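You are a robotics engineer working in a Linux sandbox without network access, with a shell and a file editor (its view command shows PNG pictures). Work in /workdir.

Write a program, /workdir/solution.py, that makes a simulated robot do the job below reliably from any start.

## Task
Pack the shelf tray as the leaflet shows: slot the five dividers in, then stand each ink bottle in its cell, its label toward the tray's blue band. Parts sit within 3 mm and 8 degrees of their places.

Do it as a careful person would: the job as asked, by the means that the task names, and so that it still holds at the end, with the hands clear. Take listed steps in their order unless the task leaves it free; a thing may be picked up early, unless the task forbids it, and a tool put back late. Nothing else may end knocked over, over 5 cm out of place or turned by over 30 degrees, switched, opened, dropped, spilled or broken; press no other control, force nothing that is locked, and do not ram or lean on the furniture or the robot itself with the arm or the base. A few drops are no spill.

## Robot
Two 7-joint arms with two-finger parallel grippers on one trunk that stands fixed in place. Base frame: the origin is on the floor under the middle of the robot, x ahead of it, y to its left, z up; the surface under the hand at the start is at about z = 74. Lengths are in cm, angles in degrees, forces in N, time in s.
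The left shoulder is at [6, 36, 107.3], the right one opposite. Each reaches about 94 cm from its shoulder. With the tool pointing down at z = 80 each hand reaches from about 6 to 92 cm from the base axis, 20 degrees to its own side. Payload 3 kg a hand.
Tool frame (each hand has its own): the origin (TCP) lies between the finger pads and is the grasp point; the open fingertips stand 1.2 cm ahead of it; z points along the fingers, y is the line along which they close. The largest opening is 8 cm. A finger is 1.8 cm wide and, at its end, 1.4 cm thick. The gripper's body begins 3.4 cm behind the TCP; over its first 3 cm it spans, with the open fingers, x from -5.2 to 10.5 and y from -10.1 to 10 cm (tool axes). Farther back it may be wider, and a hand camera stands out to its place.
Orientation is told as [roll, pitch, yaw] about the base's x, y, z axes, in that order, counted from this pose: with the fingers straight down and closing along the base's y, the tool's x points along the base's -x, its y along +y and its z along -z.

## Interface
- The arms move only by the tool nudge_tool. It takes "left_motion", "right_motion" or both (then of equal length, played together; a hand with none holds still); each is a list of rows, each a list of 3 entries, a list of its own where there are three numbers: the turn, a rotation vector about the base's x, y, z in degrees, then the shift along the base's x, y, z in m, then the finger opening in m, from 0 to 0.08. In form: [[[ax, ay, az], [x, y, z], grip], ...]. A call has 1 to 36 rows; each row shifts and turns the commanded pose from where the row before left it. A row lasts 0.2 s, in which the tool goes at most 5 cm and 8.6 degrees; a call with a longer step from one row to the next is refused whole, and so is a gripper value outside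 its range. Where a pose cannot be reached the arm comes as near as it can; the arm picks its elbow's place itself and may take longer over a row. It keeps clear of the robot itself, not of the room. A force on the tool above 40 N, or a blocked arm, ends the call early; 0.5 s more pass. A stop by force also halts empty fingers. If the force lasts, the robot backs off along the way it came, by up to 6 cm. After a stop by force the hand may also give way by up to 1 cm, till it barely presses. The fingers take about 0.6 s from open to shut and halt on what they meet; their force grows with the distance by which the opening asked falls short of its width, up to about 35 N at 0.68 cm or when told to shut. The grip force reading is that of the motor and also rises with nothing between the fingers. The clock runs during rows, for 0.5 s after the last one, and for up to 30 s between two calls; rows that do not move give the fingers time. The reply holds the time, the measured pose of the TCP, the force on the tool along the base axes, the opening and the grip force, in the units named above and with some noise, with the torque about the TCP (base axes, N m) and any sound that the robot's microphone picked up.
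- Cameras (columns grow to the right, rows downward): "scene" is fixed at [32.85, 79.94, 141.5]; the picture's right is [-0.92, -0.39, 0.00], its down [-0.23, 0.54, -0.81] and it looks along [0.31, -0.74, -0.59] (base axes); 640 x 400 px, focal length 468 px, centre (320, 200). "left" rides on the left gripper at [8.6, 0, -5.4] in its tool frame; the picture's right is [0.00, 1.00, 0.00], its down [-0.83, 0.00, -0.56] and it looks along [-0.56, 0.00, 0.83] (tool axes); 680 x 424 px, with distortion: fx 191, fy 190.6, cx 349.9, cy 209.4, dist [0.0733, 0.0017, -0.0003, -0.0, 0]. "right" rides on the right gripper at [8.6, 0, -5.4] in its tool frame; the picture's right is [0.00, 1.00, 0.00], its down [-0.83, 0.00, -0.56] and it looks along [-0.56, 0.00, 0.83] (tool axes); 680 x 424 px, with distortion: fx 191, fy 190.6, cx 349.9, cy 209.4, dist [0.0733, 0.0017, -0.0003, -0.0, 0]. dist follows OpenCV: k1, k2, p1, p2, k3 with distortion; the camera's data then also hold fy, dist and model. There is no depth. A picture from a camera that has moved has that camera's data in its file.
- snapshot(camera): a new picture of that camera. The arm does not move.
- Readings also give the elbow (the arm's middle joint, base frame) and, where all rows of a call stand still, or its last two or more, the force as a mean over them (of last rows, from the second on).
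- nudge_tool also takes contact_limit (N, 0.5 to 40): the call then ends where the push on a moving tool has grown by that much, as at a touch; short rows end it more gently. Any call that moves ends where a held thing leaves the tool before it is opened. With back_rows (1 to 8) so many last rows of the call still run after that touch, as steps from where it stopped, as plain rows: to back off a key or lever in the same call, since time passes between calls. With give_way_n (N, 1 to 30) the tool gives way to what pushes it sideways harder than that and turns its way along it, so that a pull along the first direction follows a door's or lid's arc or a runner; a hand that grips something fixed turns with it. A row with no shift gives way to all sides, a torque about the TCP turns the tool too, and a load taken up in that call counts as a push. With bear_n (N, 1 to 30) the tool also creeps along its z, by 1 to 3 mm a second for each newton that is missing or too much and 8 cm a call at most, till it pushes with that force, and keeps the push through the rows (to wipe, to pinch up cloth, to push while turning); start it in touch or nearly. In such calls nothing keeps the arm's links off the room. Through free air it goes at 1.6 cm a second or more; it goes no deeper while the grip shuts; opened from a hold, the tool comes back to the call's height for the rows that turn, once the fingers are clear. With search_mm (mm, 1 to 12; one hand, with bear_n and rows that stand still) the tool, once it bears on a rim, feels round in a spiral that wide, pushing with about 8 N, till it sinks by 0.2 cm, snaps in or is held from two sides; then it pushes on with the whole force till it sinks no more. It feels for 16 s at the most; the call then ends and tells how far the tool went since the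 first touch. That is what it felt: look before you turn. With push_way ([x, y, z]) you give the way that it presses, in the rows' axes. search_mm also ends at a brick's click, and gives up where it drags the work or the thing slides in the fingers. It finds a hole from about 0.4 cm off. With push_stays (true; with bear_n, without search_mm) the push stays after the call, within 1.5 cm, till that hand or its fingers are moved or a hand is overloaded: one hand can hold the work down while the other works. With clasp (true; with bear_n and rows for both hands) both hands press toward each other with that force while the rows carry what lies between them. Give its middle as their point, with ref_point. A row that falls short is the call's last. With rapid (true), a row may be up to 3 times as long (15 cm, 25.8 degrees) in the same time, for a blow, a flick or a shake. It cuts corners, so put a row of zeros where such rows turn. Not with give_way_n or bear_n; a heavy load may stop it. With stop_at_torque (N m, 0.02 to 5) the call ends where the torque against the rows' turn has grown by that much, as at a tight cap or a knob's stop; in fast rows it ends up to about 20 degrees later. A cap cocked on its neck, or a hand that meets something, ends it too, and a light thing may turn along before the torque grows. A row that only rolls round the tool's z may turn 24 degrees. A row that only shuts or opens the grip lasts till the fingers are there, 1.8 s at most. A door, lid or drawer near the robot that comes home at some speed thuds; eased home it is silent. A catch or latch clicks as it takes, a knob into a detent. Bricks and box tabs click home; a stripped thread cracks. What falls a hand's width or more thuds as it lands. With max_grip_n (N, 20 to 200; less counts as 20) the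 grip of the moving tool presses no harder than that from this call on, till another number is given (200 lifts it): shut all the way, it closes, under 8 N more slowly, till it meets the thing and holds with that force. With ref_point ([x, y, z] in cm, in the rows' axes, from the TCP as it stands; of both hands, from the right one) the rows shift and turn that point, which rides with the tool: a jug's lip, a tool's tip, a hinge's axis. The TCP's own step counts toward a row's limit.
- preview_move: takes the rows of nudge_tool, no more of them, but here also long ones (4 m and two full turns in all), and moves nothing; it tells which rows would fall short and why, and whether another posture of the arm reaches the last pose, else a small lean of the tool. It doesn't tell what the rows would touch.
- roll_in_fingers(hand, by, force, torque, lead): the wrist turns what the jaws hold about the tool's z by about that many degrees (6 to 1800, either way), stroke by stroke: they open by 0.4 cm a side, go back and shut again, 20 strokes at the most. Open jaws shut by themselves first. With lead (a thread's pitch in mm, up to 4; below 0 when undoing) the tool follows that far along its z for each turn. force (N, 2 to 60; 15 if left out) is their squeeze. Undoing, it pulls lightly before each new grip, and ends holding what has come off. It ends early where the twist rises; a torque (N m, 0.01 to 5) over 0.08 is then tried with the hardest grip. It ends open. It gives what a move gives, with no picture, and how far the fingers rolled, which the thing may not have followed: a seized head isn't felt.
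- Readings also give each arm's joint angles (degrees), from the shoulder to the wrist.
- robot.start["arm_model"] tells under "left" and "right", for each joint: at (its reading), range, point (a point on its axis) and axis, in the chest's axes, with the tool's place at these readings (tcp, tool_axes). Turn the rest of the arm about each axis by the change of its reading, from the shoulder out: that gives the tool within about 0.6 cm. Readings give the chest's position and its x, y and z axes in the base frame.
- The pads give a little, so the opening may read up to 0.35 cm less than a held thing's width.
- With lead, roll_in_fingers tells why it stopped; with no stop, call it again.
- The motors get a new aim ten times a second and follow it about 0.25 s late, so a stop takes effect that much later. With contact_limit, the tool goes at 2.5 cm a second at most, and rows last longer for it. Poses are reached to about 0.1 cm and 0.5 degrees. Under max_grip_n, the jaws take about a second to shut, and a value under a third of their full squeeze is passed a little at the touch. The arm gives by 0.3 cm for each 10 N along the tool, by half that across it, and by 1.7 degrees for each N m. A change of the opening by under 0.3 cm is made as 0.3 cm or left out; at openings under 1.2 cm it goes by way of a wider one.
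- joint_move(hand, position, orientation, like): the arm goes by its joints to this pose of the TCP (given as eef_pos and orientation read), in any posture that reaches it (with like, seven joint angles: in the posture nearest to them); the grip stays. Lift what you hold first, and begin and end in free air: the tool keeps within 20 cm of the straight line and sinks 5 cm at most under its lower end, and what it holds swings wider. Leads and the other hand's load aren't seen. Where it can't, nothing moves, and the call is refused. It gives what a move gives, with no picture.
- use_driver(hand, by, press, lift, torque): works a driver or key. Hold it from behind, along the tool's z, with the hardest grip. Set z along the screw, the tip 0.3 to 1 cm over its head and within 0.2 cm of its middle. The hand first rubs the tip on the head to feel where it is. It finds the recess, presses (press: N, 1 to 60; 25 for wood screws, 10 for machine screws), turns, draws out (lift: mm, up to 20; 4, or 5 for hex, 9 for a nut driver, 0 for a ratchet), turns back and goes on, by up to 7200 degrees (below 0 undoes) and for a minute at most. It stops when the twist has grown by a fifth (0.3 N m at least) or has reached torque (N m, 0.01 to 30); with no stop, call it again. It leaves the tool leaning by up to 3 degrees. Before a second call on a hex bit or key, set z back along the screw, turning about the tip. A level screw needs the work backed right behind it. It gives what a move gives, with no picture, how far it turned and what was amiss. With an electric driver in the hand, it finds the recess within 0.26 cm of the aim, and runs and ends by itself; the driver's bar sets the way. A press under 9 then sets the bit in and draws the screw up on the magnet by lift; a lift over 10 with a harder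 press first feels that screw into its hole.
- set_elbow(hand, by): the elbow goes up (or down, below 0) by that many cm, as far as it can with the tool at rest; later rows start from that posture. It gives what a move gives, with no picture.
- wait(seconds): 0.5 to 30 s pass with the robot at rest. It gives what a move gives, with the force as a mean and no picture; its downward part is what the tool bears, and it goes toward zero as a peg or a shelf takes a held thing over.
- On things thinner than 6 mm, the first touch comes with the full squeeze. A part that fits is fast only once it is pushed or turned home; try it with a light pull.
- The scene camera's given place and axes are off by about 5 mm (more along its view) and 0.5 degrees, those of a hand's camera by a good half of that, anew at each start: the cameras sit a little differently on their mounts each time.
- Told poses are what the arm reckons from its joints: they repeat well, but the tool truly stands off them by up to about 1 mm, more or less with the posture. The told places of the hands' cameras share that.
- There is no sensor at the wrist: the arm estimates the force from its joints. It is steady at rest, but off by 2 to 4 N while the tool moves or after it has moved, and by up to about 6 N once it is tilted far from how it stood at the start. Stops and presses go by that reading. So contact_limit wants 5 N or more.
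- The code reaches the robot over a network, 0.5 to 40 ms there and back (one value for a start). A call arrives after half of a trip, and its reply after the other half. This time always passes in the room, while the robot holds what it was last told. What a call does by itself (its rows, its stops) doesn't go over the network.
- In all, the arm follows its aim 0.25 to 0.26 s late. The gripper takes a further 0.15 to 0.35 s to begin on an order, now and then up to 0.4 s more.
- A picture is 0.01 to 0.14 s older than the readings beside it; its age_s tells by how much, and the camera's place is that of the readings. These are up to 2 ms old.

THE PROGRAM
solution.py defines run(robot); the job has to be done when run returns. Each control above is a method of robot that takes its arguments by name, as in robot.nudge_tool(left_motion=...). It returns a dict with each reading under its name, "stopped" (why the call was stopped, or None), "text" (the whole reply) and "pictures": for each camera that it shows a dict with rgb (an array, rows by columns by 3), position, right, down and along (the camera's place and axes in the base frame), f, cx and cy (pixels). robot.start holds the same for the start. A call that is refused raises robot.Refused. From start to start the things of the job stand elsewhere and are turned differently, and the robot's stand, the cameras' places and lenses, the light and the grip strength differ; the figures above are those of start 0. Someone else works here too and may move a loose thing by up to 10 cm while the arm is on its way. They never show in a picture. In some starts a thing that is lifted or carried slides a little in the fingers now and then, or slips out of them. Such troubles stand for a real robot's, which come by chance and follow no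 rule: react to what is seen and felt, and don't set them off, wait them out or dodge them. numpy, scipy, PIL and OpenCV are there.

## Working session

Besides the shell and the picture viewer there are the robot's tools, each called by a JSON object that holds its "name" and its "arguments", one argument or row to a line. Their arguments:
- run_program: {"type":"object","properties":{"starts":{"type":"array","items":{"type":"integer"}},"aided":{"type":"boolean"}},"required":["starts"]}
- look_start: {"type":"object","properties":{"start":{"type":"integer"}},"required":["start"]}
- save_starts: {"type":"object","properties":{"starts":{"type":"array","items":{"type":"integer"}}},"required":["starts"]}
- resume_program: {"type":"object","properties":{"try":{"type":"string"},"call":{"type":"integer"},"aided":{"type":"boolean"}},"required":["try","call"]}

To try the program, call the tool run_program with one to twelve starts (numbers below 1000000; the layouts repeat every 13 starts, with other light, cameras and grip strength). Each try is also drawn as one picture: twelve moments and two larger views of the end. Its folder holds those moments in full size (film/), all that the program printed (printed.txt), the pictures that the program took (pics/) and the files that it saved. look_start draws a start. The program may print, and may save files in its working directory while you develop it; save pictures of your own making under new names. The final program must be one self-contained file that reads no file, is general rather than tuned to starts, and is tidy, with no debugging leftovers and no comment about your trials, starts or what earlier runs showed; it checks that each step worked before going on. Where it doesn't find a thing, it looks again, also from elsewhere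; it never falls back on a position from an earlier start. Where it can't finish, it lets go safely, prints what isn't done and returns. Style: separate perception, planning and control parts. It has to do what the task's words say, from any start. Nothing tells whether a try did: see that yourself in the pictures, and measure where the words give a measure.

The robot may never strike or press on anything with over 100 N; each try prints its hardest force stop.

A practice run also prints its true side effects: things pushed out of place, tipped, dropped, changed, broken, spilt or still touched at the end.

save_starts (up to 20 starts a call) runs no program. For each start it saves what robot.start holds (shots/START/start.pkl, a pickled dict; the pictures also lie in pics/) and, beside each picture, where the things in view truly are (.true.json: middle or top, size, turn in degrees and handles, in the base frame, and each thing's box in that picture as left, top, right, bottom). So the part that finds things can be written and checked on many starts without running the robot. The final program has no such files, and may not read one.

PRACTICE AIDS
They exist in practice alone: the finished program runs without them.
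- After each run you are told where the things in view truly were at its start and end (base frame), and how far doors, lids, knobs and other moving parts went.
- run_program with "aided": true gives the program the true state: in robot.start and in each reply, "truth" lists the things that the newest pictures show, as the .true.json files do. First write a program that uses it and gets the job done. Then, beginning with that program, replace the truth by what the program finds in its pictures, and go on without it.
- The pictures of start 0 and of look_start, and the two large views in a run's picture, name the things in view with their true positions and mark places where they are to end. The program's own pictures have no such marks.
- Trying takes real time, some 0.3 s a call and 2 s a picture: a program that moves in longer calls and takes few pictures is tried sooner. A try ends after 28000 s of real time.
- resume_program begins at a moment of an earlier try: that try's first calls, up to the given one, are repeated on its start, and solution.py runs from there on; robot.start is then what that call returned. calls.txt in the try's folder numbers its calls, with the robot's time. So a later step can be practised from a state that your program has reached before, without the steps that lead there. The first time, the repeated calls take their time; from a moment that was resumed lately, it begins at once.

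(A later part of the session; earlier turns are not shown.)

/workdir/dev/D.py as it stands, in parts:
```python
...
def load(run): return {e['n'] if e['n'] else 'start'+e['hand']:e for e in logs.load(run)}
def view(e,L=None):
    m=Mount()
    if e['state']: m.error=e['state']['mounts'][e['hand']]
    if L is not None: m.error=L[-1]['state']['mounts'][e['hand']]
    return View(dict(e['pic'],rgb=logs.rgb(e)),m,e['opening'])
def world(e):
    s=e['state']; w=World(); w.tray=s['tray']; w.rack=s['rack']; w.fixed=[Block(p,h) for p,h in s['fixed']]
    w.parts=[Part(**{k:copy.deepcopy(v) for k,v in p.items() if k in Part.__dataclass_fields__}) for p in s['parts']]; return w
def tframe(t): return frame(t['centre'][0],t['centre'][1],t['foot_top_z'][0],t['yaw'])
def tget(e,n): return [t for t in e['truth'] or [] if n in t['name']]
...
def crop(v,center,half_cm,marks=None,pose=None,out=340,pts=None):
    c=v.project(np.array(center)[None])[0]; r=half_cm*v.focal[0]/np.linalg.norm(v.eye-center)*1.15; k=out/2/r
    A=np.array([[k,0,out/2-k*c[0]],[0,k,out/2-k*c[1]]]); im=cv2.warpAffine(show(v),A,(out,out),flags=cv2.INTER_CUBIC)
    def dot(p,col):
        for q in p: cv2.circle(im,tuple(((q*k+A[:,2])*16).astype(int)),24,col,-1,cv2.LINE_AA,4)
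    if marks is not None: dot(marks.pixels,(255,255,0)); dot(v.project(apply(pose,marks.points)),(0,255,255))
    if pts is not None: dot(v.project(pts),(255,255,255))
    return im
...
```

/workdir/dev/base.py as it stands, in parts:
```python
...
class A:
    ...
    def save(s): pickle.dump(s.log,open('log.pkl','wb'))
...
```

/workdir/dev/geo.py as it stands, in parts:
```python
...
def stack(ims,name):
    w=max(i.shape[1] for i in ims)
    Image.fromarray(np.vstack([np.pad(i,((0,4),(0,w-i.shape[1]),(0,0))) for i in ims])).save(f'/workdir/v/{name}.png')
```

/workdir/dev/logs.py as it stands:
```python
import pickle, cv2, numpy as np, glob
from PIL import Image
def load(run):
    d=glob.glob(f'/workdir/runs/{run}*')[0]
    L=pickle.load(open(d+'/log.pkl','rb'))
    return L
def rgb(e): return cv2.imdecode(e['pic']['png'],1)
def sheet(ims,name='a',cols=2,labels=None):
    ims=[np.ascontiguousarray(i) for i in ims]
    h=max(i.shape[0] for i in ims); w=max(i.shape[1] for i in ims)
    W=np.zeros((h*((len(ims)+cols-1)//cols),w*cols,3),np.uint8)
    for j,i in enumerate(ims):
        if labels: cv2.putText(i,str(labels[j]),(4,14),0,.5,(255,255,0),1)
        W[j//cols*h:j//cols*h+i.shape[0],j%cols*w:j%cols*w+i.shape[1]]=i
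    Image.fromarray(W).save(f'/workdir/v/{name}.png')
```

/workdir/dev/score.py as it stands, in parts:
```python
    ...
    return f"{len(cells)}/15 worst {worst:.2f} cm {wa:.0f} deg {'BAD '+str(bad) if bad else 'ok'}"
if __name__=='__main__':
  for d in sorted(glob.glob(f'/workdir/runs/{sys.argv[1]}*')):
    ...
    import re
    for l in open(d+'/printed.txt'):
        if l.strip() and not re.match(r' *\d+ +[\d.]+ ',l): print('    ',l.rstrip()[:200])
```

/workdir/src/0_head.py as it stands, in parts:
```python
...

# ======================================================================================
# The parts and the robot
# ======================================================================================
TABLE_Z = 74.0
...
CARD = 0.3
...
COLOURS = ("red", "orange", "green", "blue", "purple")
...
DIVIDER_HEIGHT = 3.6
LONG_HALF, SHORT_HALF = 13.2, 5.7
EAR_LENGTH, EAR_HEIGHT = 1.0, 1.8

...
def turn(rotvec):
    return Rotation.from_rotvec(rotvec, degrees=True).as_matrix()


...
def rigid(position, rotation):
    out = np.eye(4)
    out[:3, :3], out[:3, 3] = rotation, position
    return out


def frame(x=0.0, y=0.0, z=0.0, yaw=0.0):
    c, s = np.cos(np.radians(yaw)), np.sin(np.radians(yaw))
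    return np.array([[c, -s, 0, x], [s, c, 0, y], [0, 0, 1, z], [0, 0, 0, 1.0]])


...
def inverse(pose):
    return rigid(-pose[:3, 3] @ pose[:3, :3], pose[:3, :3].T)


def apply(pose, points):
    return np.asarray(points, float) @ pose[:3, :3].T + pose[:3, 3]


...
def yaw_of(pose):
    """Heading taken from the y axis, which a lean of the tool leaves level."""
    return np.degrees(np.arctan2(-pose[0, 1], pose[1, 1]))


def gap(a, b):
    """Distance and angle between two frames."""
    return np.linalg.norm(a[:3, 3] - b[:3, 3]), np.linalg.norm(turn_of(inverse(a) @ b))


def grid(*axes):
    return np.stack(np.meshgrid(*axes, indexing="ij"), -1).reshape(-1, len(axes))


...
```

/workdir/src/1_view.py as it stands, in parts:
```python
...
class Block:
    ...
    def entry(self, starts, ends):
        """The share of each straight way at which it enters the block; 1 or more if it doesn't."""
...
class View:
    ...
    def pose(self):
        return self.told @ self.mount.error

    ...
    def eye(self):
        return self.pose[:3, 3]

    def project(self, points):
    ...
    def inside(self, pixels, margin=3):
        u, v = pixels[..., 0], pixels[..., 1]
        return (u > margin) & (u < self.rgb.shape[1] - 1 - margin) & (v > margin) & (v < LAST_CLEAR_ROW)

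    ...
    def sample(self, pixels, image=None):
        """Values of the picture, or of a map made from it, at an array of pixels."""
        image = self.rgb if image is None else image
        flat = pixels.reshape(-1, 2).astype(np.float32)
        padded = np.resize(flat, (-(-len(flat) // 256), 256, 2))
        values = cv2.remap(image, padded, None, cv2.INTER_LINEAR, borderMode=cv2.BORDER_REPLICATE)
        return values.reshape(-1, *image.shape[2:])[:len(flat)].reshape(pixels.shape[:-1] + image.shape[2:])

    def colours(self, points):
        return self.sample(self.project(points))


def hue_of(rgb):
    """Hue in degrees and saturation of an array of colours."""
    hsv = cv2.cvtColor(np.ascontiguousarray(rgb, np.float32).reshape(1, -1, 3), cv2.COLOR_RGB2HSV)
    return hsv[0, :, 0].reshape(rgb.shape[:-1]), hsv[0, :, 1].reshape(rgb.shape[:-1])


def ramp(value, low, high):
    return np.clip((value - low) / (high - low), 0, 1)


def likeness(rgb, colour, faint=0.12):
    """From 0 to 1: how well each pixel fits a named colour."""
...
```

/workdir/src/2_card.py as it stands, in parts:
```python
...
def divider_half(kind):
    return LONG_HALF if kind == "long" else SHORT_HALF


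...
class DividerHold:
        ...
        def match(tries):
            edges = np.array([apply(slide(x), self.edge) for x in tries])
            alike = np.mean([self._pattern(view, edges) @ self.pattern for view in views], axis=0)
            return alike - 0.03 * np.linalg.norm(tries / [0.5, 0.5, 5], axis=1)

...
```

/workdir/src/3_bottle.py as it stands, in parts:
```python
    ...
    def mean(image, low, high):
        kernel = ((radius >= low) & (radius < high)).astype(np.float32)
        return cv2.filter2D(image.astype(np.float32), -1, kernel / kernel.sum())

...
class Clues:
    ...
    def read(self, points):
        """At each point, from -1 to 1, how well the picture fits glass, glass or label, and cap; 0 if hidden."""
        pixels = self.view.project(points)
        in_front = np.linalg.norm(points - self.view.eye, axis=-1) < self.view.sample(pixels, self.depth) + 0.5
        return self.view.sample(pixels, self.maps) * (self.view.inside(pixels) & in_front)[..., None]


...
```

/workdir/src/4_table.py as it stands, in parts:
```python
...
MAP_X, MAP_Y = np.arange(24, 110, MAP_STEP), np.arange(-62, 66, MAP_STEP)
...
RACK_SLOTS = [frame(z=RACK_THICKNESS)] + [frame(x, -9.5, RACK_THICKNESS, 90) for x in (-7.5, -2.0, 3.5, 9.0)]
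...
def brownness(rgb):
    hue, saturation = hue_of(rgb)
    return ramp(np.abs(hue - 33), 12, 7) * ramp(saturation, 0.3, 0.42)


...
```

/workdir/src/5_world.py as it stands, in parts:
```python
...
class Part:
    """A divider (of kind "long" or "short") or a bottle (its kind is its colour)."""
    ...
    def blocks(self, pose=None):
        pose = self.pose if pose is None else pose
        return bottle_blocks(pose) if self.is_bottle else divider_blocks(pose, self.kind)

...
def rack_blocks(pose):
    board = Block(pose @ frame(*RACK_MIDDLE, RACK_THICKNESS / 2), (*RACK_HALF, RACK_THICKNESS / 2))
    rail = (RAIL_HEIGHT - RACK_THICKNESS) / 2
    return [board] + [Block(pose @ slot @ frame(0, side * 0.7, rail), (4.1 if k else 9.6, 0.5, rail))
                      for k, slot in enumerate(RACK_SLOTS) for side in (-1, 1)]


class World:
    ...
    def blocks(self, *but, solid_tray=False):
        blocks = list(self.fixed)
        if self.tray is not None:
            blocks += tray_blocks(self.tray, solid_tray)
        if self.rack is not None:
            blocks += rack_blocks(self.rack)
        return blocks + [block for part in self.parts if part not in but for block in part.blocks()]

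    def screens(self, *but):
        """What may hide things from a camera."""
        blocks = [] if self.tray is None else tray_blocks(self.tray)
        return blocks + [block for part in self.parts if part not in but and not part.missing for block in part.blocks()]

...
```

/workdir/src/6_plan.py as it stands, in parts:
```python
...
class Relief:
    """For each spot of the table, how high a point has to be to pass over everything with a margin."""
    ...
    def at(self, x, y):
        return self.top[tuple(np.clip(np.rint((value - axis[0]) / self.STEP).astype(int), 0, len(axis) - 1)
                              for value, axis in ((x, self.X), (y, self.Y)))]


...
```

```bash
cd /workdir/dev; cat > w3.py <<'E'
from D import *
import re
cases=[]
for d in sorted(glob.glob('/workdir/runs/010_*')):
    run=os.path.basename(d); L=load(run); lines=open(d+'/printed.txt').read().split('\n')
    for i,l in enumerate(lines):
        if l.startswith('DROP'): drop=l[12:]
        if l.startswith('FELL'):
            n=int(lines[i-1].split()[0]); ns=[]
            for l2 in lines[i+1:]:
                if 'take' in l2 or not re.match(r' *\d+ ',l2): break
                if ' snap ' in l2: ns.append(int(l2.split()[0]))
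            t=eval(l[5:l.index('}')+1]) if '}' in l else None
            cases.append(dict(run=run,first=n,ns=ns,t=t))
            print(len(cases)-1,run[4:],drop,t and (t['name'][:5],t['centre'],t['yaw'],'tilt',t['tilt'],t['foot_top_z'],t['size']),l[l.index('}')+1:] if t else '')
pickle.dump(cases,open('cases.pkl','wb'))
ims=[]
for k,c in enumerate(cases):
    if not c['t']: continue
    if not ims or c['run']!=run: run=c['run']; L=load(run)
    v=view(L[c['ns'][0]]); im=crop(v,np.array(c['t']['centre']),13 if 'long' in c['t']['name'] else 8,out=226); cv2.putText(im,str(k),(4,16),0,.6,(255,255,0),2); ims.append(im)
logs.sheet(ims,cols=7)
E
python w3.py
```

```text
0 start13 17 of 19 ('short', [58.5, 11.8, 76.2], 7.0, 'tilt', 1, [74.4, 78.0], [11.4, 0.3, 3.6])  rack [ 17.5 -27.2   2.2] tray [-7.6  0.2  2.2]
1 start13 17 of 20 ('short', [58.8, 8.7, 78.0], 7.0, 'tilt', 0, [76.2, 79.8], [11.4, 0.3, 3.6])  rack [ 20.5 -27.9   4. ] tray [-4.4  0.   4. ]
2 start13 14 of 18 ('short', [60.7, 3.5, 78.1], 8.0, 'tilt', 90, [78.0, 78.3], [11.4, 0.3, 3.6])  rack [ 26.  -27.7   4.1] tray [0.9 1.3 4.1]
3 start13 6 of 18 ('short', [73.1, 17.1, 74.1], 15.0, 'tilt', 90, [74.0, 74.3], [11.4, 0.3, 3.6])  rack [ 16.9 -11.7   0.1] tray [-11.1  15.3   0.1]
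4 start14 11 of 26 ('long ', [69.4, 15.3, 77.6], -93.0, 'tilt', 91, [76.0, 79.2], [26.4, 0.3, 3.6])  rack [11.7  1.5  3.6] tray [ -2.9 -10.3   3.6]
5 start14 3 of 21 ('short', [66.7, 37.4, 76.6], -23.0, 'tilt', 0, [74.8, 78.4], [11.4, 0.3, 3.6])  rack [-7.6 -9.6  2.6] tray [ -4.1 -32.7   2.6]
6 start14 3 of 17 ('short', [65.7, 33.9, 75.9], -23.0, 'tilt', 123, [74.8, 77.0], [11.4, 0.3, 3.6])  rack [-4.  -9.1  1.9] tray [ -2.5 -29.4   1.9]
7 start15 0 of 19 ('long ', [67.4, 39.0, 76.6], -61.0, 'tilt', 0, [74.8, 78.4], [26.4, 0.3, 3.6])  rack [-0.3 -0.1  2.6] tray [10.1 31.3  2.6]
8 start15 3 of 30 ('short', [55.4, 41.0, 76.6], 29.0, 'tilt', 0, [74.8, 78.4], [11.4, 0.3, 3.6])  rack [-7.8 -9.7  2.6] tray [-2.  31.5  2.6]
9 start15 15 of 29 ('short', [47.5, 26.5, 75.8], -31.0, 'tilt', 0, [74.0, 77.6], [11.4, 0.3, 3.6])  rack [  1.2 -23.6   1.8] tray [-7.6 15.9  1.8]
10 start15 1 of 27 ('short', [60.8, 31.4, 76.6], 29.0, 'tilt', 0, [74.8, 78.4], [11.4, 0.3, 3.6])  rack [ 3.3 -9.6  2.6] tray [ 4.3 22.8  2.6]
11 start15 8 of 24 ('short', [64.9, 18.4, 74.6], 4.0, 'tilt', 103, [74.0, 75.1], [11.4, 0.3, 3.6])  rack [ 16.6 -12.2   0.6] tray [10.5 10.6  0.6]
12 start16 11 of 23 ('short', [86.4, 33.6, 74.1], -6.0, 'tilt', 90, [74.0, 74.3], [11.4, 0.3, 3.6])  rack [-0.7  9.5  0.1] tray [-28.7  11.2   0.1]
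13 start16 9 of 21 ('short', [78.2, 27.3, 75.5], -13.0, 'tilt', 93, [74.0, 76.9], [11.4, 0.3, 3.6])  rack [8.6 5.  1.5] tray [-22.6   2.9   1.5]
14 start16 21 of 25 ('short', [70.8, 5.0, 78.0], 1.0, 'tilt', 1, [76.1, 79.8], [11.4, 0.3, 3.6])  rack [31.8  8.6  4. ] tray [-0.4 -4.9  4. ]
15 start16 13 of 23 ('short', [61.8, 11.1, 75.8], -8.0, 'tilt', 0, [74.0, 77.6], [11.4, 0.3, 3.6])  rack [30.5 -2.2  1.8] tray [ -6.6 -13.9   1.8]
16 start17 20 of 25 ('short', [54.7, 11.9, 78.1], 6.0, 'tilt', 90, [78.0, 78.3], [11.4, 0.3, 3.6])  rack [ 19.2 -42.6   4.1] tray [-1.3  0.7  4.1]
17 start17 9 of 18 ('short', [62.1, 35.7, 75.8], 17.0, 'tilt', 0, [74.0, 77.6], [11.4, 0.3, 3.6])  rack [  1.7 -24.9   1.8] tray [21.2 -9.8  1.8]
18 start19 20 of 25 ('long ', [52.3, 15.4, 75.8], -17.0, 'tilt', 19, [74.0, 77.5], [26.4, 0.3, 3.6])  rack [ 24.8 -11.1   1.8] tray [0.9 6.  1.8]
19 start19 24 of 27 ('short', [43.9, 14.2, 77.8], -112.0, 'tilt', 34, [73.8, 81.9], [11.4, 0.3, 3.6])  rack [ 29.5 -18.2   3.8] tray [-7.1  2.2  3.8]
20 start19 2 of 24 ('short', [64.5, 37.2, 75.9], -25.0, 'tilt', 123, [74.8, 77.0], [11.4, 0.3, 3.6])  rack [-0.1 -9.5  1.9] tray [ 5.6 30.3  1.9]
21 start20 1 of 22 ('short', [51.7, 44.2, 76.6], 31.0, 'tilt', 0, [74.8, 78.4], [11.4, 0.3, 3.6])  rack [-7.5 -9.3  2.6] tray [-39.6  -5.5   2.6]
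22 start20 0 of 22 ('short', [54.5, 39.5, 76.6], 31.0, 'tilt', 0, [74.8, 78.4], [11.4, 0.3, 3.6])  rack [-2.1 -9.4  2.6] tray [-34.6  -3.1   2.6]
23 start20 9 of 19 ('short', [59.5, 20.6, 74.1], 12.0, 'tilt', 90, [74.0, 74.3], [11.4, 0.3, 3.6])  rack [ 16.7 -14.9   0.1] tray [-15.4   0.2   0.1]
24 start20 14 of 18 ('short', [61.2, 0.4, 78.0], 8.0, 'tilt', 0, [76.2, 79.8], [11.4, 0.3, 3.6])  rack [ 34.8 -24.    4. ] tray [4.8 0.2 4. ]
25 start22 8 of 25 ('long ', [66.2, 21.3, 78.2], -101.0, 'tilt', 8, [74.6, 81.9], [26.4, 0.3, 3.6])  rack [10.1 -1.9  4.2] tray [ -7.8 -16.2   4.2]
26 start22 15 of 29 ('short', [57.4, 14.5, 76.2], 34.0, 'tilt', 75, [73.5, 78.8], [11.4, 0.3, 3.6])  rack [18.8 -8.9  2.2] tray [ 0.3 -8.8  2.2]
27 start22 17 of 23 ('short', [60.6, 15.8, 75.5], -69.0, 'tilt', 114, [74.3, 76.7], [11.4, 0.3, 3.6])  rack [16.8 -6.1  1.5] tray [ -2.6 -10.3   1.5]
28 start22 6 of 30 ('short', [55.9, 33.6, 75.7], -28.0, 'tilt', 77, [73.6, 77.8], [11.4, 0.3, 3.6])  rack [  0.6 -14.8   1.7] tray [  3.6 -27.7   1.7]
29 start22 0 of 25 ('short', [63.1, 40.6, 76.6], -13.0, 'tilt', 0, [74.8, 78.4], [11.4, 0.3, 3.6])  rack [-7.9 -9.5  2.6] tray [ -3.  -35.3   2.6]
```

View /workdir/v/a.png

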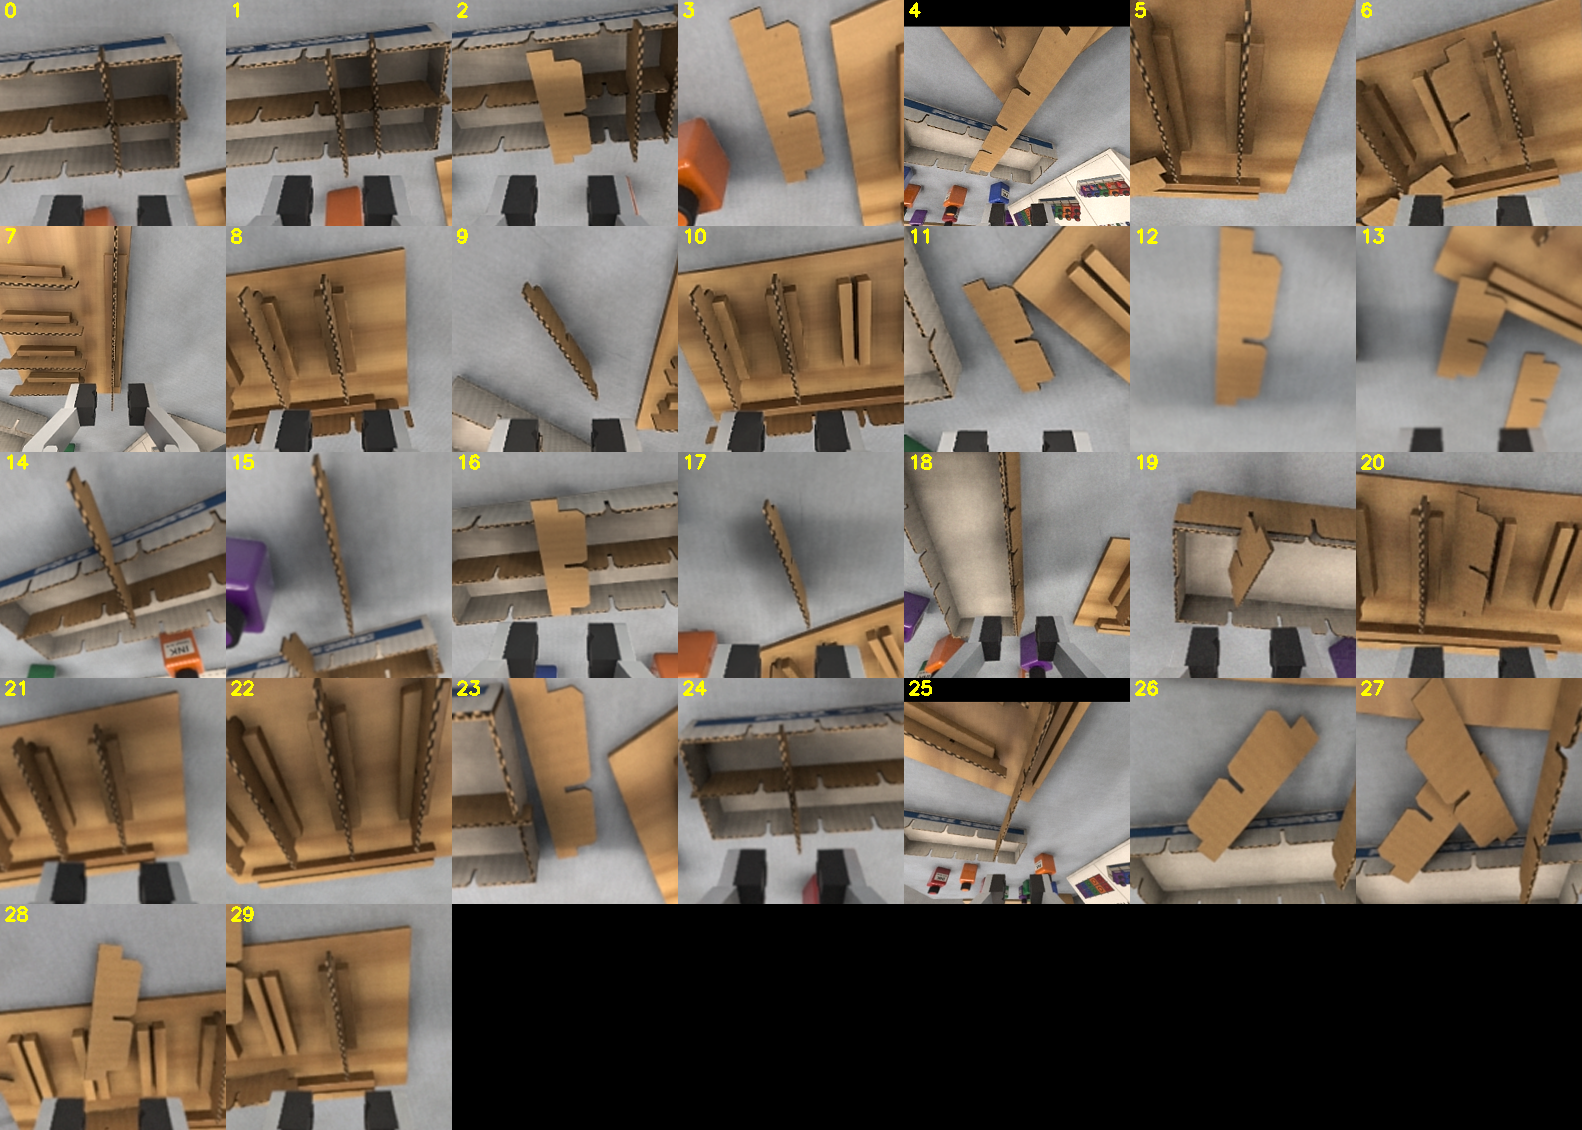

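```bash
cd /workdir/dev; cat > w4.py <<'E'
from D import *
cases=pickle.load(open('cases.pkl','rb'))
def rect(v,pose,hx,hz,k=50):
    xs=np.arange(-hx,hx,1/k); zs=np.arange(hz,-hz,-1/k)
    P=grid(zs,xs).reshape(len(zs),len(xs),2); pts=np.stack([P[...,1],0*P[...,0],P[...,0]],-1)
    im=np.clip(v.colours(apply(pose,pts))*170,0,255).astype(np.uint8)
    for x in np.arange(np.ceil(-hx),hx): cv2.line(im,(int((x+hx)*k),0),(int((x+hx)*k),14),(255,0,0)); cv2.line(im,(int((x+hx)*k),len(zs)-14),(int((x+hx)*k),len(zs)),(255,0,0))
    for z in (-1.8,0,1.8): cv2.line(im,(0,int((hz-z)*k)),(14,int((hz-z)*k)),(255,0,0))
    return im
ims=[]
for k in (3,23):
    c=cases[k]; L=load(c['run']); t=c['t']
    v=view(L[c['ns'][0]]); pose=frame(*t['centre'][:2],74.3,t['yaw'])@rigid([0,0,0],turn([90,0,0]))
    ims.append(rect(v,pose,7,2.6))
top=np.hstack(ims)
c=cases[7]; L=load(c['run']); t=c['t']
vs=[view(L[n]) for n in c['ns']]; pose=frame(*t['centre'],t['yaw'])
v=max(vs,key=lambda v:abs(apply(inverse(pose),v.eye)[1])); 
mid=rect(v,pose@frame(y=0.15*np.sign(apply(inverse(pose),v.eye)[1])),14,2.6)
# rack overlay
w=world(L[c['ns'][0]]); c=cases[10]; ov=[]
for n in c['ns'][:2]:
    v=view(L[n]); w=world(L[n]); pts=[]
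    for b in rack_blocks(w.rack):
        for k in range(3):
            for s in grid((-1,1),(-1,1)):
                p=np.zeros((12,3)); p[:,k]=np.linspace(-1,1,12); p[:,k-1]=s[0]; p[:,k-2]=s[1]
                p=p[p[:,2]>0.99]; pts.append(apply(b.pose,p*b.half))
    ov.append(crop(v,apply(w.rack,[3,-8,2]),7,out=700,pts=np.vstack(pts))[100:600])
from PIL import Image
Image.fromarray(np.vstack([top,mid,np.hstack(ov)])).save('/workdir/v/a.png')
E
python w4.py
```

```text
(no output)
```

View /workdir/v/a.png

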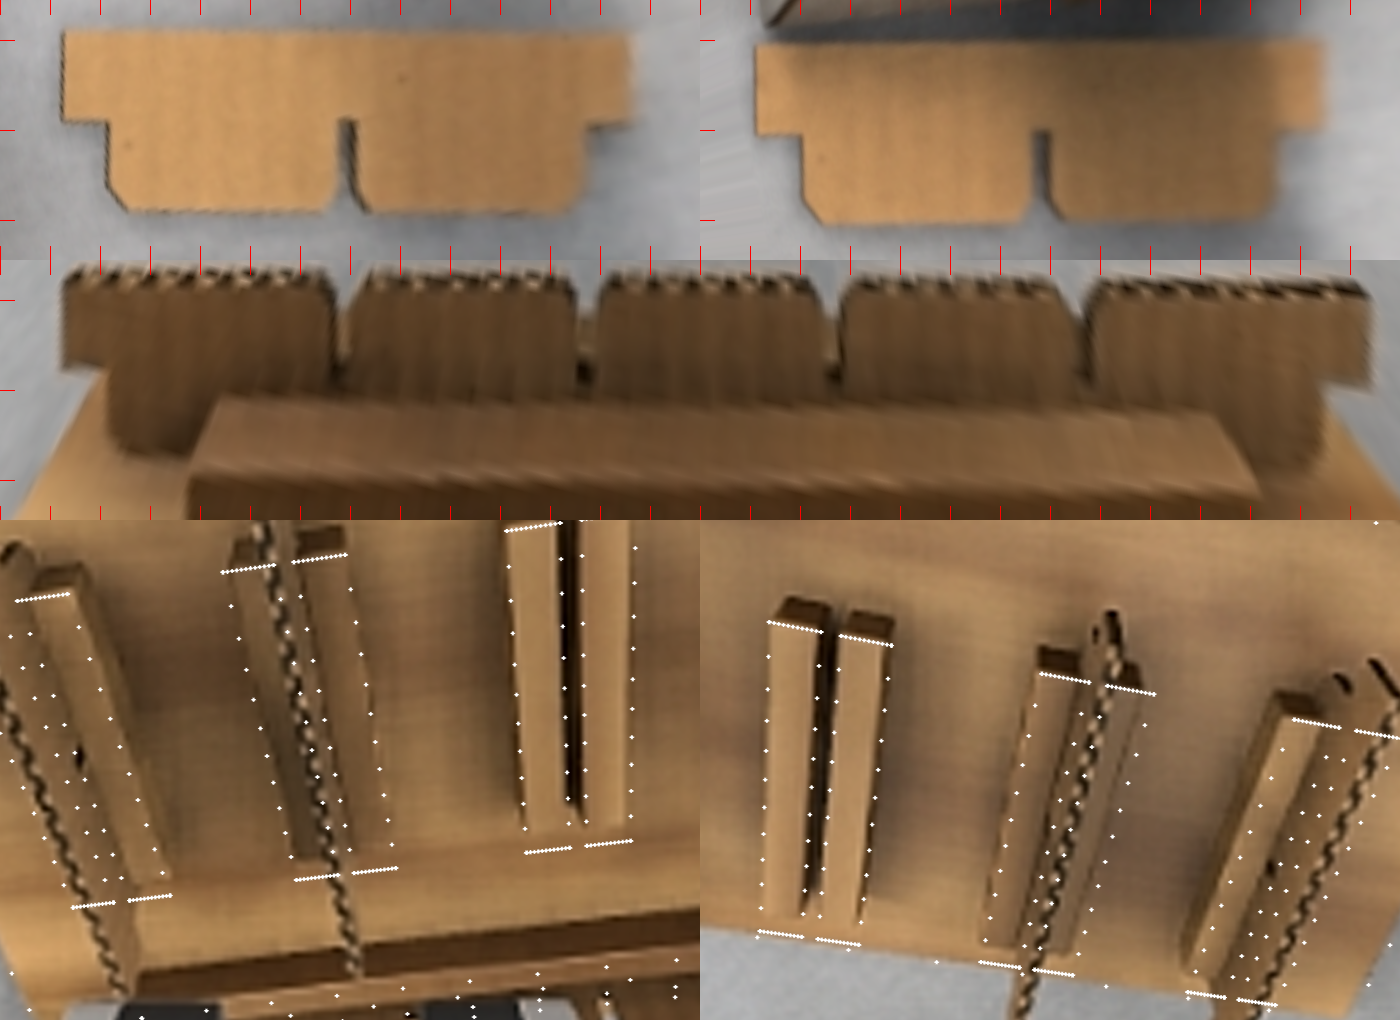

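```bash
cd /workdir; python - <<'E'
s=open('src/3_bottle.py').read()
i=s.index('''# ======================================================================================
# Perception: a bottle that has fallen''')
open('src/3_bottle.py','w').write(s[:i].rstrip('\n')+'\n')
open('dev/old_stray.py','w').write(s[i:])
E
cat > src/4_zstray.py <<'E'


# ======================================================================================
# Perception: a part that has fallen, in whatever pose
# ======================================================================================

def depth_map(view, blocks):
    """For each pixel, how far away the nearest block or the table is."""
    height, width = view.rgb.shape[:2]
    pixels = grid(np.arange(0.5, height, 2), np.arange(0.5, width, 2))[:, ::-1]
    rays = view.rays(pixels)
    depth = (view.eye[2] - TABLE_Z) / np.maximum(-rays[:, 2], 0.05)
    for block in blocks:
        corners = view.project(apply(block.pose, grid(*[(-half, 0, half) for half in block.half])))
        near = ((pixels > corners.min(0) - 6) & (pixels < corners.max(0) + 6)).all(1)
        share = block.entry(view.eye, view.eye + depth[near, None] * rays[near])
        depth[near] *= np.clip(share, 0.01, 1)
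    return cv2.resize(depth.reshape(height // 2, -1).astype(np.float32), (width, height), interpolation=cv2.INTER_NEAREST)


def widened(mask, size):
    return cv2.dilate(mask.astype(np.float32), np.ones((size, size)))


def bottle_maps(view, colour, taken):
    """From -1 to 1, how well each pixel fits a bottle's glass, its glass or label, and its cap."""
    coloured = likeness(view.rgb, colour)
    dark = ramp(view.rgb.max(-1), 0.6, 0.4) * ramp(np.ptp(view.rgb, axis=-1), 0.16, 0.1) * (1 - coloured)
    pale = ramp(view.rgb.min(-1), 0.3, 0.5) * ramp(hue_of(view.rgb)[1], 0.3, 0.2)
    body = 2 * coloured * (1 - 0.5 * taken) - 1
    return [body, body + pale, 2 * dark - 1]


def divider_maps(view, taken, creases):
    """How well each pixel fits a divider's face and its fluted edge, and the doubled direction of its outline."""
    brown = brownness(view.rgb)
    light = cv2.GaussianBlur(np.log(view.rgb + 0.08), (0, 0), 0.7)
    dx, dy = (cv2.Sobel(light, cv2.CV_32F, *order) / 8 for order in ((1, 0), (0, 1)))
    cos, sin = (dx * dx - dy * dy).mean(-1), (2 * dx * dy).mean(-1)
    strength = np.sqrt(np.hypot(cos, sin))
    edge = ramp(strength, 0.012, 0.05)
    outline = edge * (1 - 0.8 * creases) * widened(brown, 3) / (strength ** 2 + 1e-9)
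    face = brown * (1 - taken * (1 - 0.5 * creases)) - (1 - brown) - brown * ramp(strength, 0.03, 0.07)
    flutes = ramp(cv2.morphologyEx(light[..., 0], cv2.MORPH_BLACKHAT, np.ones((3, 3))), 0.02, 0.1)
    return [face, 2 * widened(flutes, 2) * widened(brown, 3) * (1 - 0.8 * creases) - 0.7, cos * outline, sin * outline]


class Clues:
    """What one picture tells of a stray part, once the known things in it are accounted for."""

    def __init__(self, view, kind, screens, lookalikes):
        self.view = view
        self.depth = depth_map(view, [*view.fingers, *screens])
        alike = depth_map(view, lookalikes)
        taken = widened((alike < depth_map(view, []) - 0.01) & (alike < self.depth + 0.1), 5)
        if kind in COLOURS:
            maps = bottle_maps(view, kind, taken)
        else:
            bends = np.abs(cv2.Laplacian(1 / self.depth[::2, ::2], cv2.CV_32F)) * self.depth[::2, ::2]
            maps = divider_maps(view, taken, cv2.resize(widened(bends > 0.004, 1), self.depth.shape[::-1]))
        maps = np.dstack(maps).astype(np.float32)
        self.maps = {blur: cv2.GaussianBlur(maps, (0, 0), blur) for blur in (0.7, 1.5, 3.0)}

    def read(self, points, blur=1.5):
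        """The maps' values at points, 0 where these are hidden; and their pixels."""
        pixels = self.view.project(points)
        in_front = np.linalg.norm(points - self.view.eye, axis=-1) < self.view.sample(pixels, self.depth) + 0.5
        return self.view.sample(pixels, self.maps[blur]) * (self.view.inside(pixels) & in_front)[..., None], pixels


def stray_places(clues, count=3):
    """Points over the table at which the pictures agree on a colour that nothing known explains."""
    axes = MAP_X[::4], MAP_Y[::4], TABLE_Z + np.arange(0.3, 11)
    points = grid(*axes)
    votes = np.array([clue.read(points)[0][:, 0] for clue in clues])
    score = np.maximum(votes, 0).sum(0) + 0.6 * np.minimum(votes, 0).sum(0)
    score = ndimage.uniform_filter(np.maximum(score, -0.3).reshape([len(axis) for axis in axes]), 3)
    peaks = np.flatnonzero((score == ndimage.maximum_filter(score, 7)) & (score > 0.2))
    return points[peaks[np.argsort(-score.ravel()[peaks])[:count]]]


def climb(merit, places, rotations, swing):
    """A random search from many poses for the few with the most merit; swing scales its turns about their axes."""
    rng = np.random.default_rng(0)

    def scores(blur):
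        return np.concatenate([merit(places[k:k + 2000], rotations[k:k + 2000], blur) for k in range(0, len(places), 2000)])

    score = scores(3.0)
    for keep, scale, blur in ((150, 1.2, 3.0), (110, 1.0, 3.0), (80, 0.7, 3.0), (60, 0.5, 3.0), (50, 0.4, 1.5), (40, 0.3, 1.5),
                              (24, 0.2, 1.5), (12, 0.2, 1.5), (12, 0.12, 0.7), (8, 0.1, 0.7), (8, 0.06, 0.7)):
        best = np.argsort(-score)[:keep]
        steps = rng.normal(size=(keep, 40, 6)) * scale * (rng.random((keep, 40, 6)) < 0.6) * (np.arange(40) > 0)[:, None]
        places = (places[best, None] + 0.7 * steps[..., :3] @ rotations[best].transpose(0, 2, 1)).reshape(-1, 3)
        rotations = np.repeat(rotations[best], 40, 0) @ turn(swing * steps[..., 3:].reshape(-1, 3))
        score = scores(blur)
        best = score.reshape(keep, 40).argmax(1) + 40 * np.arange(keep)
        places, rotations, score = places[best], rotations[best], score[best]
    return [(rigid(places[k], rotations[k]), score[k]) for k in np.argsort(-score)]


def divider_corners(kind):
    """A divider's outline but for its slots, round from the middle of the foot."""
    ear, body, step = divider_half(kind), divider_half(kind) - EAR_LENGTH, DIVIDER_HEIGHT - EAR_HEIGHT
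    side = np.array([(body - 0.2, 0, 0), (body, 0, step), (ear, 0, step), (ear, 0, DIVIDER_HEIGHT)])
    return np.vstack([side, side[::-1] * [-1, 1, 1], side[:1]])


def divider_edges(kind, step):
    """Pieces of a divider's outline: middles, vectors along them, and outward ways."""
    corners, rows = divider_corners(kind), []
    for a, b in zip(corners, corners[1:]):
        count = int(np.ceil(np.linalg.norm(b - a) / step))
        out = np.cross([0, 1, 0], b - a) / np.linalg.norm(b - a)
        rows += [(a + (b - a) * (k + 0.5) / count, (b - a) / count, out) for k in range(count)]
    return np.array(rows).transpose(1, 0, 2)


def stray_dividers(clues, kind, middle, relief, count=30000):
    """Poses of a divider that lies or stands near a point, with their merits; the likeliest first."""
    centre = np.array([0, 0, DIVIDER_HEIGHT / 2])
    half = divider_half(kind)
    edges, alongs, outs = divider_edges(kind, half / 5.5)
    face = np.vstack([grid(np.linspace(1.6 - half, half - 1.6, 8), (0,), (0.45, 1.35)),
                      grid(np.linspace(0.6 - half, half - 0.6, 8), (0,), (2.25, 3.15))])
    fluted = np.abs(outs[:, 2]) > 0.9
    lengths = np.linalg.norm(alongs, axis=1)

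    def merit(places, rotations, blur):
        to_base = rotations.transpose(0, 2, 1)
        rim, inner, across = places[:, None] + (edges - centre) @ to_base, places[:, None] + (face - centre) @ to_base, rotations[:, None, :, 1]
        total = -30 * np.maximum(TABLE_Z - rim[..., 2].min(1), 0)
        for clue in clues:
            rays = (clue.view.eye - places)[:, None] @ rotations + centre - edges
            rays /= np.linalg.norm(rays, axis=-1, keepdims=True)
            side, cut = np.sign(rays[..., 1:2]) * CARD / 2, (rays * outs).sum(-1)
            values = clue.read(inner + side[:, :1] * across, blur)[0]
            total += values[..., 0].mean(1) * np.abs(rays[..., 1]).mean(1) * 2 * half * DIVIDER_HEIGHT * W[0]
            outline = rim + side * np.where(cut > 0, -1, 1)[..., None] * across
            values, pixels = clue.read(outline, blur)
            u, v = np.moveaxis(clue.view.project(outline + 0.1 * alongs @ to_base) - pixels, -1, 0)
            fit = -(values[..., 2] * (u * u - v * v) + values[..., 3] * 2 * u * v) / (u * u + v * v + 1e-9)
            total += W[1] * (fit * lengths * np.sqrt(1 - (rays * alongs).sum(-1) ** 2 / lengths ** 2)).sum(1) * (1 + 0.4 * blur)
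            total += W[2] * (clue.read(rim[:, fluted], blur)[0][..., 1] * (np.maximum(cut, 0) * lengths)[:, fluted]).sum(1)
        return total

    rng = np.random.default_rng(0)
    roll = rng.choice([-90, 0, 90], count) + rng.normal(size=count) * rng.choice([2, 25], count)
    pitch = rng.normal(size=count) * rng.choice([1, 90 / half], count)
    rotations = Rotation.from_euler("xyz", np.column_stack([roll, pitch, rng.uniform(0, 360, count)]), degrees=True).as_matrix()
    places = middle + rng.normal(size=(count, 3)) * rng.choice([1.5, 4], count)[:, None]
    rim = places[:, None] + (edges - centre) @ rotations.transpose(0, 2, 1)
    places[:, 2] += (relief.at(rim[..., 0], rim[..., 1]) - rim[..., 2]).max(1) + CARD / 2 - 1.8 * (rng.random(count) < 0.3)
    return [(pose @ frame(*-centre), score) for pose, score in climb(merit, places, rotations, np.array([16, 60 / half, 60 / half]))]
W=[0.5,1.0,1.0]
E
sed -i 's/^EAR_LENGTH, EAR_HEIGHT = 1.0, 1.8/EAR_LENGTH, EAR_HEIGHT = 0.9, 1.8/' src/0_head.py
cd dev; cat > w5.py <<'E'
from D import *
import time
cases=pickle.load(open('cases.pkl','rb'))
def setup(k):
    c=cases[k]; L=load(c['run']); t=c['t']; kind=t['name'].split()[0]
    e=L[c['ns'][-1]]; w=world(e); part=[p for p in w.parts if p.missing and not p.is_bottle][0]
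    vs=[view(L[n]) for n in c['ns']]
    scr=w.screens(part)+rack_blocks(w.rack)
    like=rack_blocks(w.rack)+[b for p in w.parts if not p.is_bottle and p is not part for b in p.blocks()]+w.fixed[:2]
    return c,t,kind,w,part,vs,scr,like
def describe(p):
    c=apply(p,[0,0,1.8]); return f"{c.round(2)} yaw {np.degrees(np.arctan2(p[1,0],p[0,0])):.0f} tilt {np.degrees(np.arccos(p[2,2])):.0f} pitch {np.degrees(np.arcsin(p[2,0])):.0f}"
if __name__=='__main__':
  ims=[]
  for k in (eval(sys.argv[1]) if len(sys.argv)>1 else range(len(cases))):
    c,t,kind,w,part,vs,scr,like=setup(k); t0=time.time()
    cl=[Clues(v,kind,scr,like) for v in vs]
    spots=stray_places(cl,4); last=np.append(part.pose[:2,3],76)
    near=[s for s in spots if np.linalg.norm(s-t['centre'])<divider_half(kind)]
    mid=near[0] if near else last
    res=stray_dividers(cl,kind,mid,Relief(scr,0,0,0)); p,s=res[0]
    err=np.linalg.norm(apply(p,[0,0,1.8])-t['centre'])
    print(k,'BAD' if err>0.3 else '   ',f"err {err:.2f} score {s:.0f} seed {'v' if near else 'l'}{np.linalg.norm((mid-t['centre'])[:2]):.1f} {time.time()-t0:.0f}s",describe(p),'| yaw',t['yaw'],t['tilt'],flush=True)
    im=crop(vs[0],np.array(t['centre']),13 if kind=='long' else 8,out=226,pts=apply(p,divider_edges(kind,0.8)[0])); cv2.putText(im,str(k),(4,16),0,.6,(255,255,0),2); ims.append(im)
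  logs.sheet(ims,cols=7)
E
python w5.py
```

```text
0     err 0.14 score 62 seed v2.5 4s [58.57 11.73 76.3 ] yaw 7 tilt 2 pitch -2 | yaw 7.0 1
1     err 0.12 score 83 seed v1.8 4s [58.87  8.66 78.09] yaw 7 tilt 1 pitch 0 | yaw 7.0 0
2     err 0.07 score 149 seed v2.4 4s [60.7   3.46 78.16] yaw -171 tilt 91 pitch 0 | yaw 8.0 90
3     err 0.14 score 179 seed v3.3 4s [73.12 16.96 74.11] yaw -165 tilt 91 pitch 0 | yaw 15.0 90
4 BAD err 3.56 score 196 seed v10.3 4s [69.17 11.76 77.95] yaw -93 tilt 89 pitch 6 | yaw -93.0 91
5 BAD err 14.01 score 39 seed l7.1 4s [69.8  23.74 76.68] yaw -93 tilt 89 pitch 6 | yaw -23.0 0
6 BAD err 12.05 score 51 seed l6.7 4s [69.9  22.62 76.55] yaw -90 tilt 91 pitch 2 | yaw -23.0 123
7 BAD err 0.74 score 72 seed l0.2 4s [66.71 39.19 76.79] yaw -62 tilt 20 pitch 1 | yaw -61.0 0
8 BAD err 5.08 score 27 seed l7.2 4s [57.78 36.95 78.54] yaw 29 tilt 31 pitch 0 | yaw 29.0 0
9     err 0.15 score 134 seed v2.9 4s [47.55 26.36 75.77] yaw -31 tilt 1 pitch 0 | yaw -31.0 0
10 BAD err 2.83 score 33 seed l1.4 4s [62.57 29.2  76.67] yaw 29 tilt 66 pitch -2 | yaw 29.0 0
11     err 0.19 score 160 seed v1.9 4s [65.   18.26 74.52] yaw -177 tilt 105 pitch -0 | yaw 4.0 103
12     err 0.05 score 171 seed v2.4 4s [86.41 33.56 74.07] yaw 174 tilt 88 pitch 0 | yaw -6.0 90
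13     err 0.09 score 133 seed v1.8 4s [78.16 27.25 75.43] yaw -13 tilt 94 pitch -13 | yaw -13.0 93
14     err 0.12 score 55 seed v3.0 4s [70.75  4.96 78.1 ] yaw 0 tilt 2 pitch -1 | yaw 1.0 1
15     err 0.17 score 67 seed l7.4 4s [61.63 11.09 75.84] yaw -8 tilt 2 pitch 0 | yaw -8.0 0
16     err 0.10 score 129 seed v2.7 4s [54.74 11.96 78.17] yaw -174 tilt 89 pitch -0 | yaw 6.0 90
17     err 0.20 score 85 seed l7.7 4s [61.93 35.59 75.79] yaw 16 tilt 2 pitch -0 | yaw 17.0 0
18 BAD err 3.32 score 137 seed v10.0 4s [55.46 14.38 75.72] yaw -18 tilt 16 pitch -0 | yaw -17.0 19
19     err 0.09 score 118 seed v2.1 4s [43.95 14.15 77.86] yaw 68 tilt 34 pitch 26 | yaw -112.0 34
20     err 0.25 score 43 seed l1.5 4s [64.59 37.31 76.1 ] yaw -24 tilt 131 pitch 1 | yaw -25.0 123
21 BAD err 10.41 score 35 seed l1.5 4s [61.83 42.31 78.08] yaw -56 tilt 37 pitch -5 | yaw 31.0 0
22 BAD err 7.87 score 44 seed l0.2 4s [62.22 39.27 78.09] yaw 128 tilt 143 pitch 9 | yaw 31.0 0
23     err 0.16 score 143 seed v2.5 4s [59.38 20.5  74.07] yaw -169 tilt 93 pitch 0 | yaw 12.0 90
24     err 0.15 score 58 seed v3.2 4s [61.07  0.43 78.08] yaw 7 tilt 2 pitch 1 | yaw 8.0 0
25 BAD err 0.83 score 138 seed v5.4 5s [66.01 20.53 78.42] yaw 79 tilt 8 pitch -8 | yaw -101.0 8
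26     err 0.10 score 154 seed v2.8 4s [57.34 14.48 76.12] yaw -146 tilt 74 pitch 21 | yaw 34.0 75
27     err 0.07 score 117 seed v3.1 4s [60.57 15.76 75.45] yaw 111 tilt 116 pitch 3 | yaw -69.0 114
28     err 0.07 score 102 seed v3.2 4s [55.93 33.56 75.75] yaw 153 tilt 75 pitch -17 | yaw -28.0 77
29 BAD err 4.50 score 39 seed l0.1 4s [64.59 44.54 75.02] yaw -14 tilt 105 pitch 0 | yaw -13.0 0
```

```bash
cd /workdir; python - <<'E'
def sub(f,a,b):
    s=open(f).read(); assert s.count(a)==1,(f,a,s.count(a)); open(f,'w').write(s.replace(a,b))
f='src/4_zstray.py'
sub(f,'def climb(merit, places, rotations, swing):','def climb(merit, places, rotations, sizes):')
sub(f,'swing scales its turns about their axes','sizes scales its steps along and about their axes')
sub(f,'''        steps = rng.normal(size=(keep, 40, 6)) * scale * (rng.random((keep, 40, 6)) < 0.6) * (np.arange(40) > 0)[:, None]
        places = (places[best, None] + 0.7 * steps[..., :3] @''','''        steps = rng.normal(size=(keep, 40, 6)) * scale * sizes * (rng.random((keep, 40, 6)) < 0.5) * (np.arange(40) > 0)[:, None]
        places = (places[best, None] + steps[..., :3] @''')
sub(f,'turn(swing * steps[..., 3:].reshape(-1, 3))','turn(steps[..., 3:].reshape(-1, 3))')
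sub(f,'np.array([16, 60 / half, 60 / half])','np.array([half / 4, 0.6, 0.6, 16, 50 / half, 50 / half])')
sub(f,'def stray_dividers(clues, kind, middle, relief, count=30000):','def stray_dividers(clues, kind, middle, hints, relief, count=30000):')
sub(f,'''    rotations = Rotation.from_euler("xyz", np.column_stack([roll, pitch, rng.uniform(0, 360, count)]), degrees=True).as_matrix()
    places = middle + rng.normal(size=(count, 3)) * rng.choice([1.5, 4], count)[:, None]
''','''    yaw = rng.choice([yaw_of(hint) for hint in hints], count) + rng.normal(size=count) * rng.choice([1, 10, 180], count)
    rotations = Rotation.from_euler("xyz", np.column_stack([roll, pitch, yaw]), degrees=True).as_matrix()
    places = middle + rng.normal(size=(count, 3)) * rng.choice([1.5, 4], count)[:, None]
    places += rotations[..., 0] * rng.normal(size=(count, 1)) * half / 3
''')
sub(f,'''    return [(pose @ frame(*-centre), score)''','''    hinted = np.array([hint @ frame(x, 0, centre[2]) for hint in hints for x in np.arange(-half, half, 0.15)])
    places, rotations = np.vstack([places, hinted[:, :3, 3]]), np.vstack([rotations, hinted[:, :3, :3]])
    return [(pose @ frame(*-centre), score)''')
f='dev/w5.py'
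sub(f,"    vs=[view(L[n]) for n in c['ns']]\n","    vs=[view(L[n]) for n in c['ns']]\n    w.parts+=[Part(kk,p) for j,(r,kk,p) in FOUND.items() if r==c['run'] and j<k]\n")
sub(f,"def setup(k):","FOUND=pickle.load(open('found.pkl','rb')) if os.path.exists('found.pkl') else {}\ndef setup(k):")
sub(f,"    res=stray_dividers(cl,kind,mid,Relief(scr,0,0,0)); p,s=res[0]\n","""    hints=[part.pose]+[w.rack@sl for j,sl in enumerate(RACK_SLOTS) if (j==0)==(kind=='long') and all(o is part or gap(o.pose,w.rack@sl)[0]>1.5 for o in w.parts)]
    res=stray_dividers(cl,kind,mid,hints,Relief(scr,0,0,0)); p,s=res[0]
    if np.linalg.norm(apply(p,[0,0,1.8])-t['centre'])<0.5: FOUND[k]=(c['run'],kind,p); pickle.dump(FOUND,open('found.pkl','wb'))
""")
E
cd dev; python w5.py | cut -c1-125
```

```text
0     err 0.14 score 62 seed v2.5 4s [58.57 11.73 76.31] yaw 7 tilt 2 pitch -2 | yaw 7.0 1
1     err 0.09 score 80 seed v3.8 4s [58.85  8.66 78.07] yaw 7 tilt 1 pitch 0 | yaw 7.0 0
2     err 0.08 score 149 seed v2.4 4s [60.71  3.45 78.17] yaw 9 tilt 91 pitch -1 | yaw 8.0 90
3     err 0.13 score 180 seed v3.3 4s [73.13 16.97 74.1 ] yaw 15 tilt 91 pitch 0 | yaw 15.0 90
4     err 0.22 score 223 seed v10.3 5s [69.34 15.48 77.49] yaw 87 tilt 91 pitch -6 | yaw -93.0 91
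5 BAD err 7.66 score 21 seed l7.1 4s [63.93 30.32 75.6 ] yaw -21 tilt 63 pitch 2 | yaw -23.0 0
6     err 0.22 score 52 seed l6.7 4s [65.68 33.75 76.05] yaw -23 tilt 126 pitch 0 | yaw -23.0 123
7 BAD err 0.76 score 73 seed l0.2 4s [66.71 39.23 76.81] yaw -62 tilt 19 pitch 1 | yaw -61.0 0
8 BAD err 5.12 score 28 seed l7.2 4s [57.92 36.98 78.52] yaw 28 tilt 29 pitch 3 | yaw 29.0 0
9     err 0.15 score 134 seed v2.9 4s [47.56 26.37 75.79] yaw -31 tilt 1 pitch -0 | yaw -31.0 0
10 BAD err 2.82 score 33 seed l1.4 4s [62.6  29.22 76.66] yaw 29 tilt 66 pitch -2 | yaw 29.0 0
11     err 0.22 score 161 seed v1.9 4s [65.03 18.25 74.5 ] yaw 3 tilt 105 pitch 0 | yaw 4.0 103
12     err 0.07 score 171 seed v2.4 4s [86.42 33.55 74.07] yaw -6 tilt 90 pitch -0 | yaw -6.0 90
13     err 0.11 score 133 seed v1.8 4s [78.19 27.23 75.42] yaw -13 tilt 94 pitch -14 | yaw -13.0 93
14     err 0.10 score 55 seed v3.0 4s [70.77  4.95 78.08] yaw 0 tilt 3 pitch -1 | yaw 1.0 1
15     err 0.15 score 68 seed l7.4 4s [61.65 11.07 75.81] yaw 172 tilt 2 pitch 0 | yaw -8.0 0
16     err 0.07 score 129 seed v2.7 4s [54.72 11.93 78.16] yaw 6 tilt 89 pitch 0 | yaw 6.0 90
17     err 0.16 score 85 seed v2.2 4s [61.97 35.61 75.83] yaw 16 tilt 1 pitch 0 | yaw 17.0 0
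18     err 0.09 score 172 seed v10.0 4s [52.26 15.41 75.72] yaw -18 tilt 16 pitch 0 | yaw -17.0 19
19     err 0.07 score 115 seed v1.2 4s [43.95 14.16 77.83] yaw -112 tilt 33 pitch -25 | yaw -112.0 34
20     err 0.20 score 44 seed l1.5 4s [64.58 37.27 76.07] yaw -24 tilt 130 pitch 1 | yaw -25.0 123
21 BAD err 8.33 score 30 seed l1.5 4s [55.83 37.15 78.2 ] yaw 29 tilt 33 pitch -3 | yaw 31.0 0
22 BAD err 1.69 score 28 seed l0.2 4s [56.   38.97 77.16] yaw 29 tilt 95 pitch 1 | yaw 31.0 0
23     err 0.18 score 144 seed v2.5 4s [59.37 20.49 74.05] yaw -169 tilt 92 pitch -0 | yaw 12.0 90
24     err 0.15 score 58 seed v3.2 4s [61.11  0.45 78.11] yaw 7 tilt 2 pitch 2 | yaw 8.0 0
25 BAD err 0.75 score 139 seed v5.4 4s [66.31 22.04 78.2 ] yaw -101 tilt 8 pitch 8 | yaw -101.0 8
26     err 0.10 score 153 seed v2.8 4s [57.34 14.49 76.13] yaw -146 tilt 74 pitch 21 | yaw 34.0 75
27     err 0.09 score 94 seed v3.1 4s [60.52 15.83 75.46] yaw -69 tilt 116 pitch -3 | yaw -69.0 114
28     err 0.07 score 102 seed v3.2 4s [55.93 33.55 75.73] yaw -28 tilt 75 pitch 17 | yaw -28.0 77
29 BAD err 4.51 score 42 seed l0.1 4s [63.88 44.74 74.99] yaw -14 tilt 106 pitch -0 | yaw -13.0 0
```

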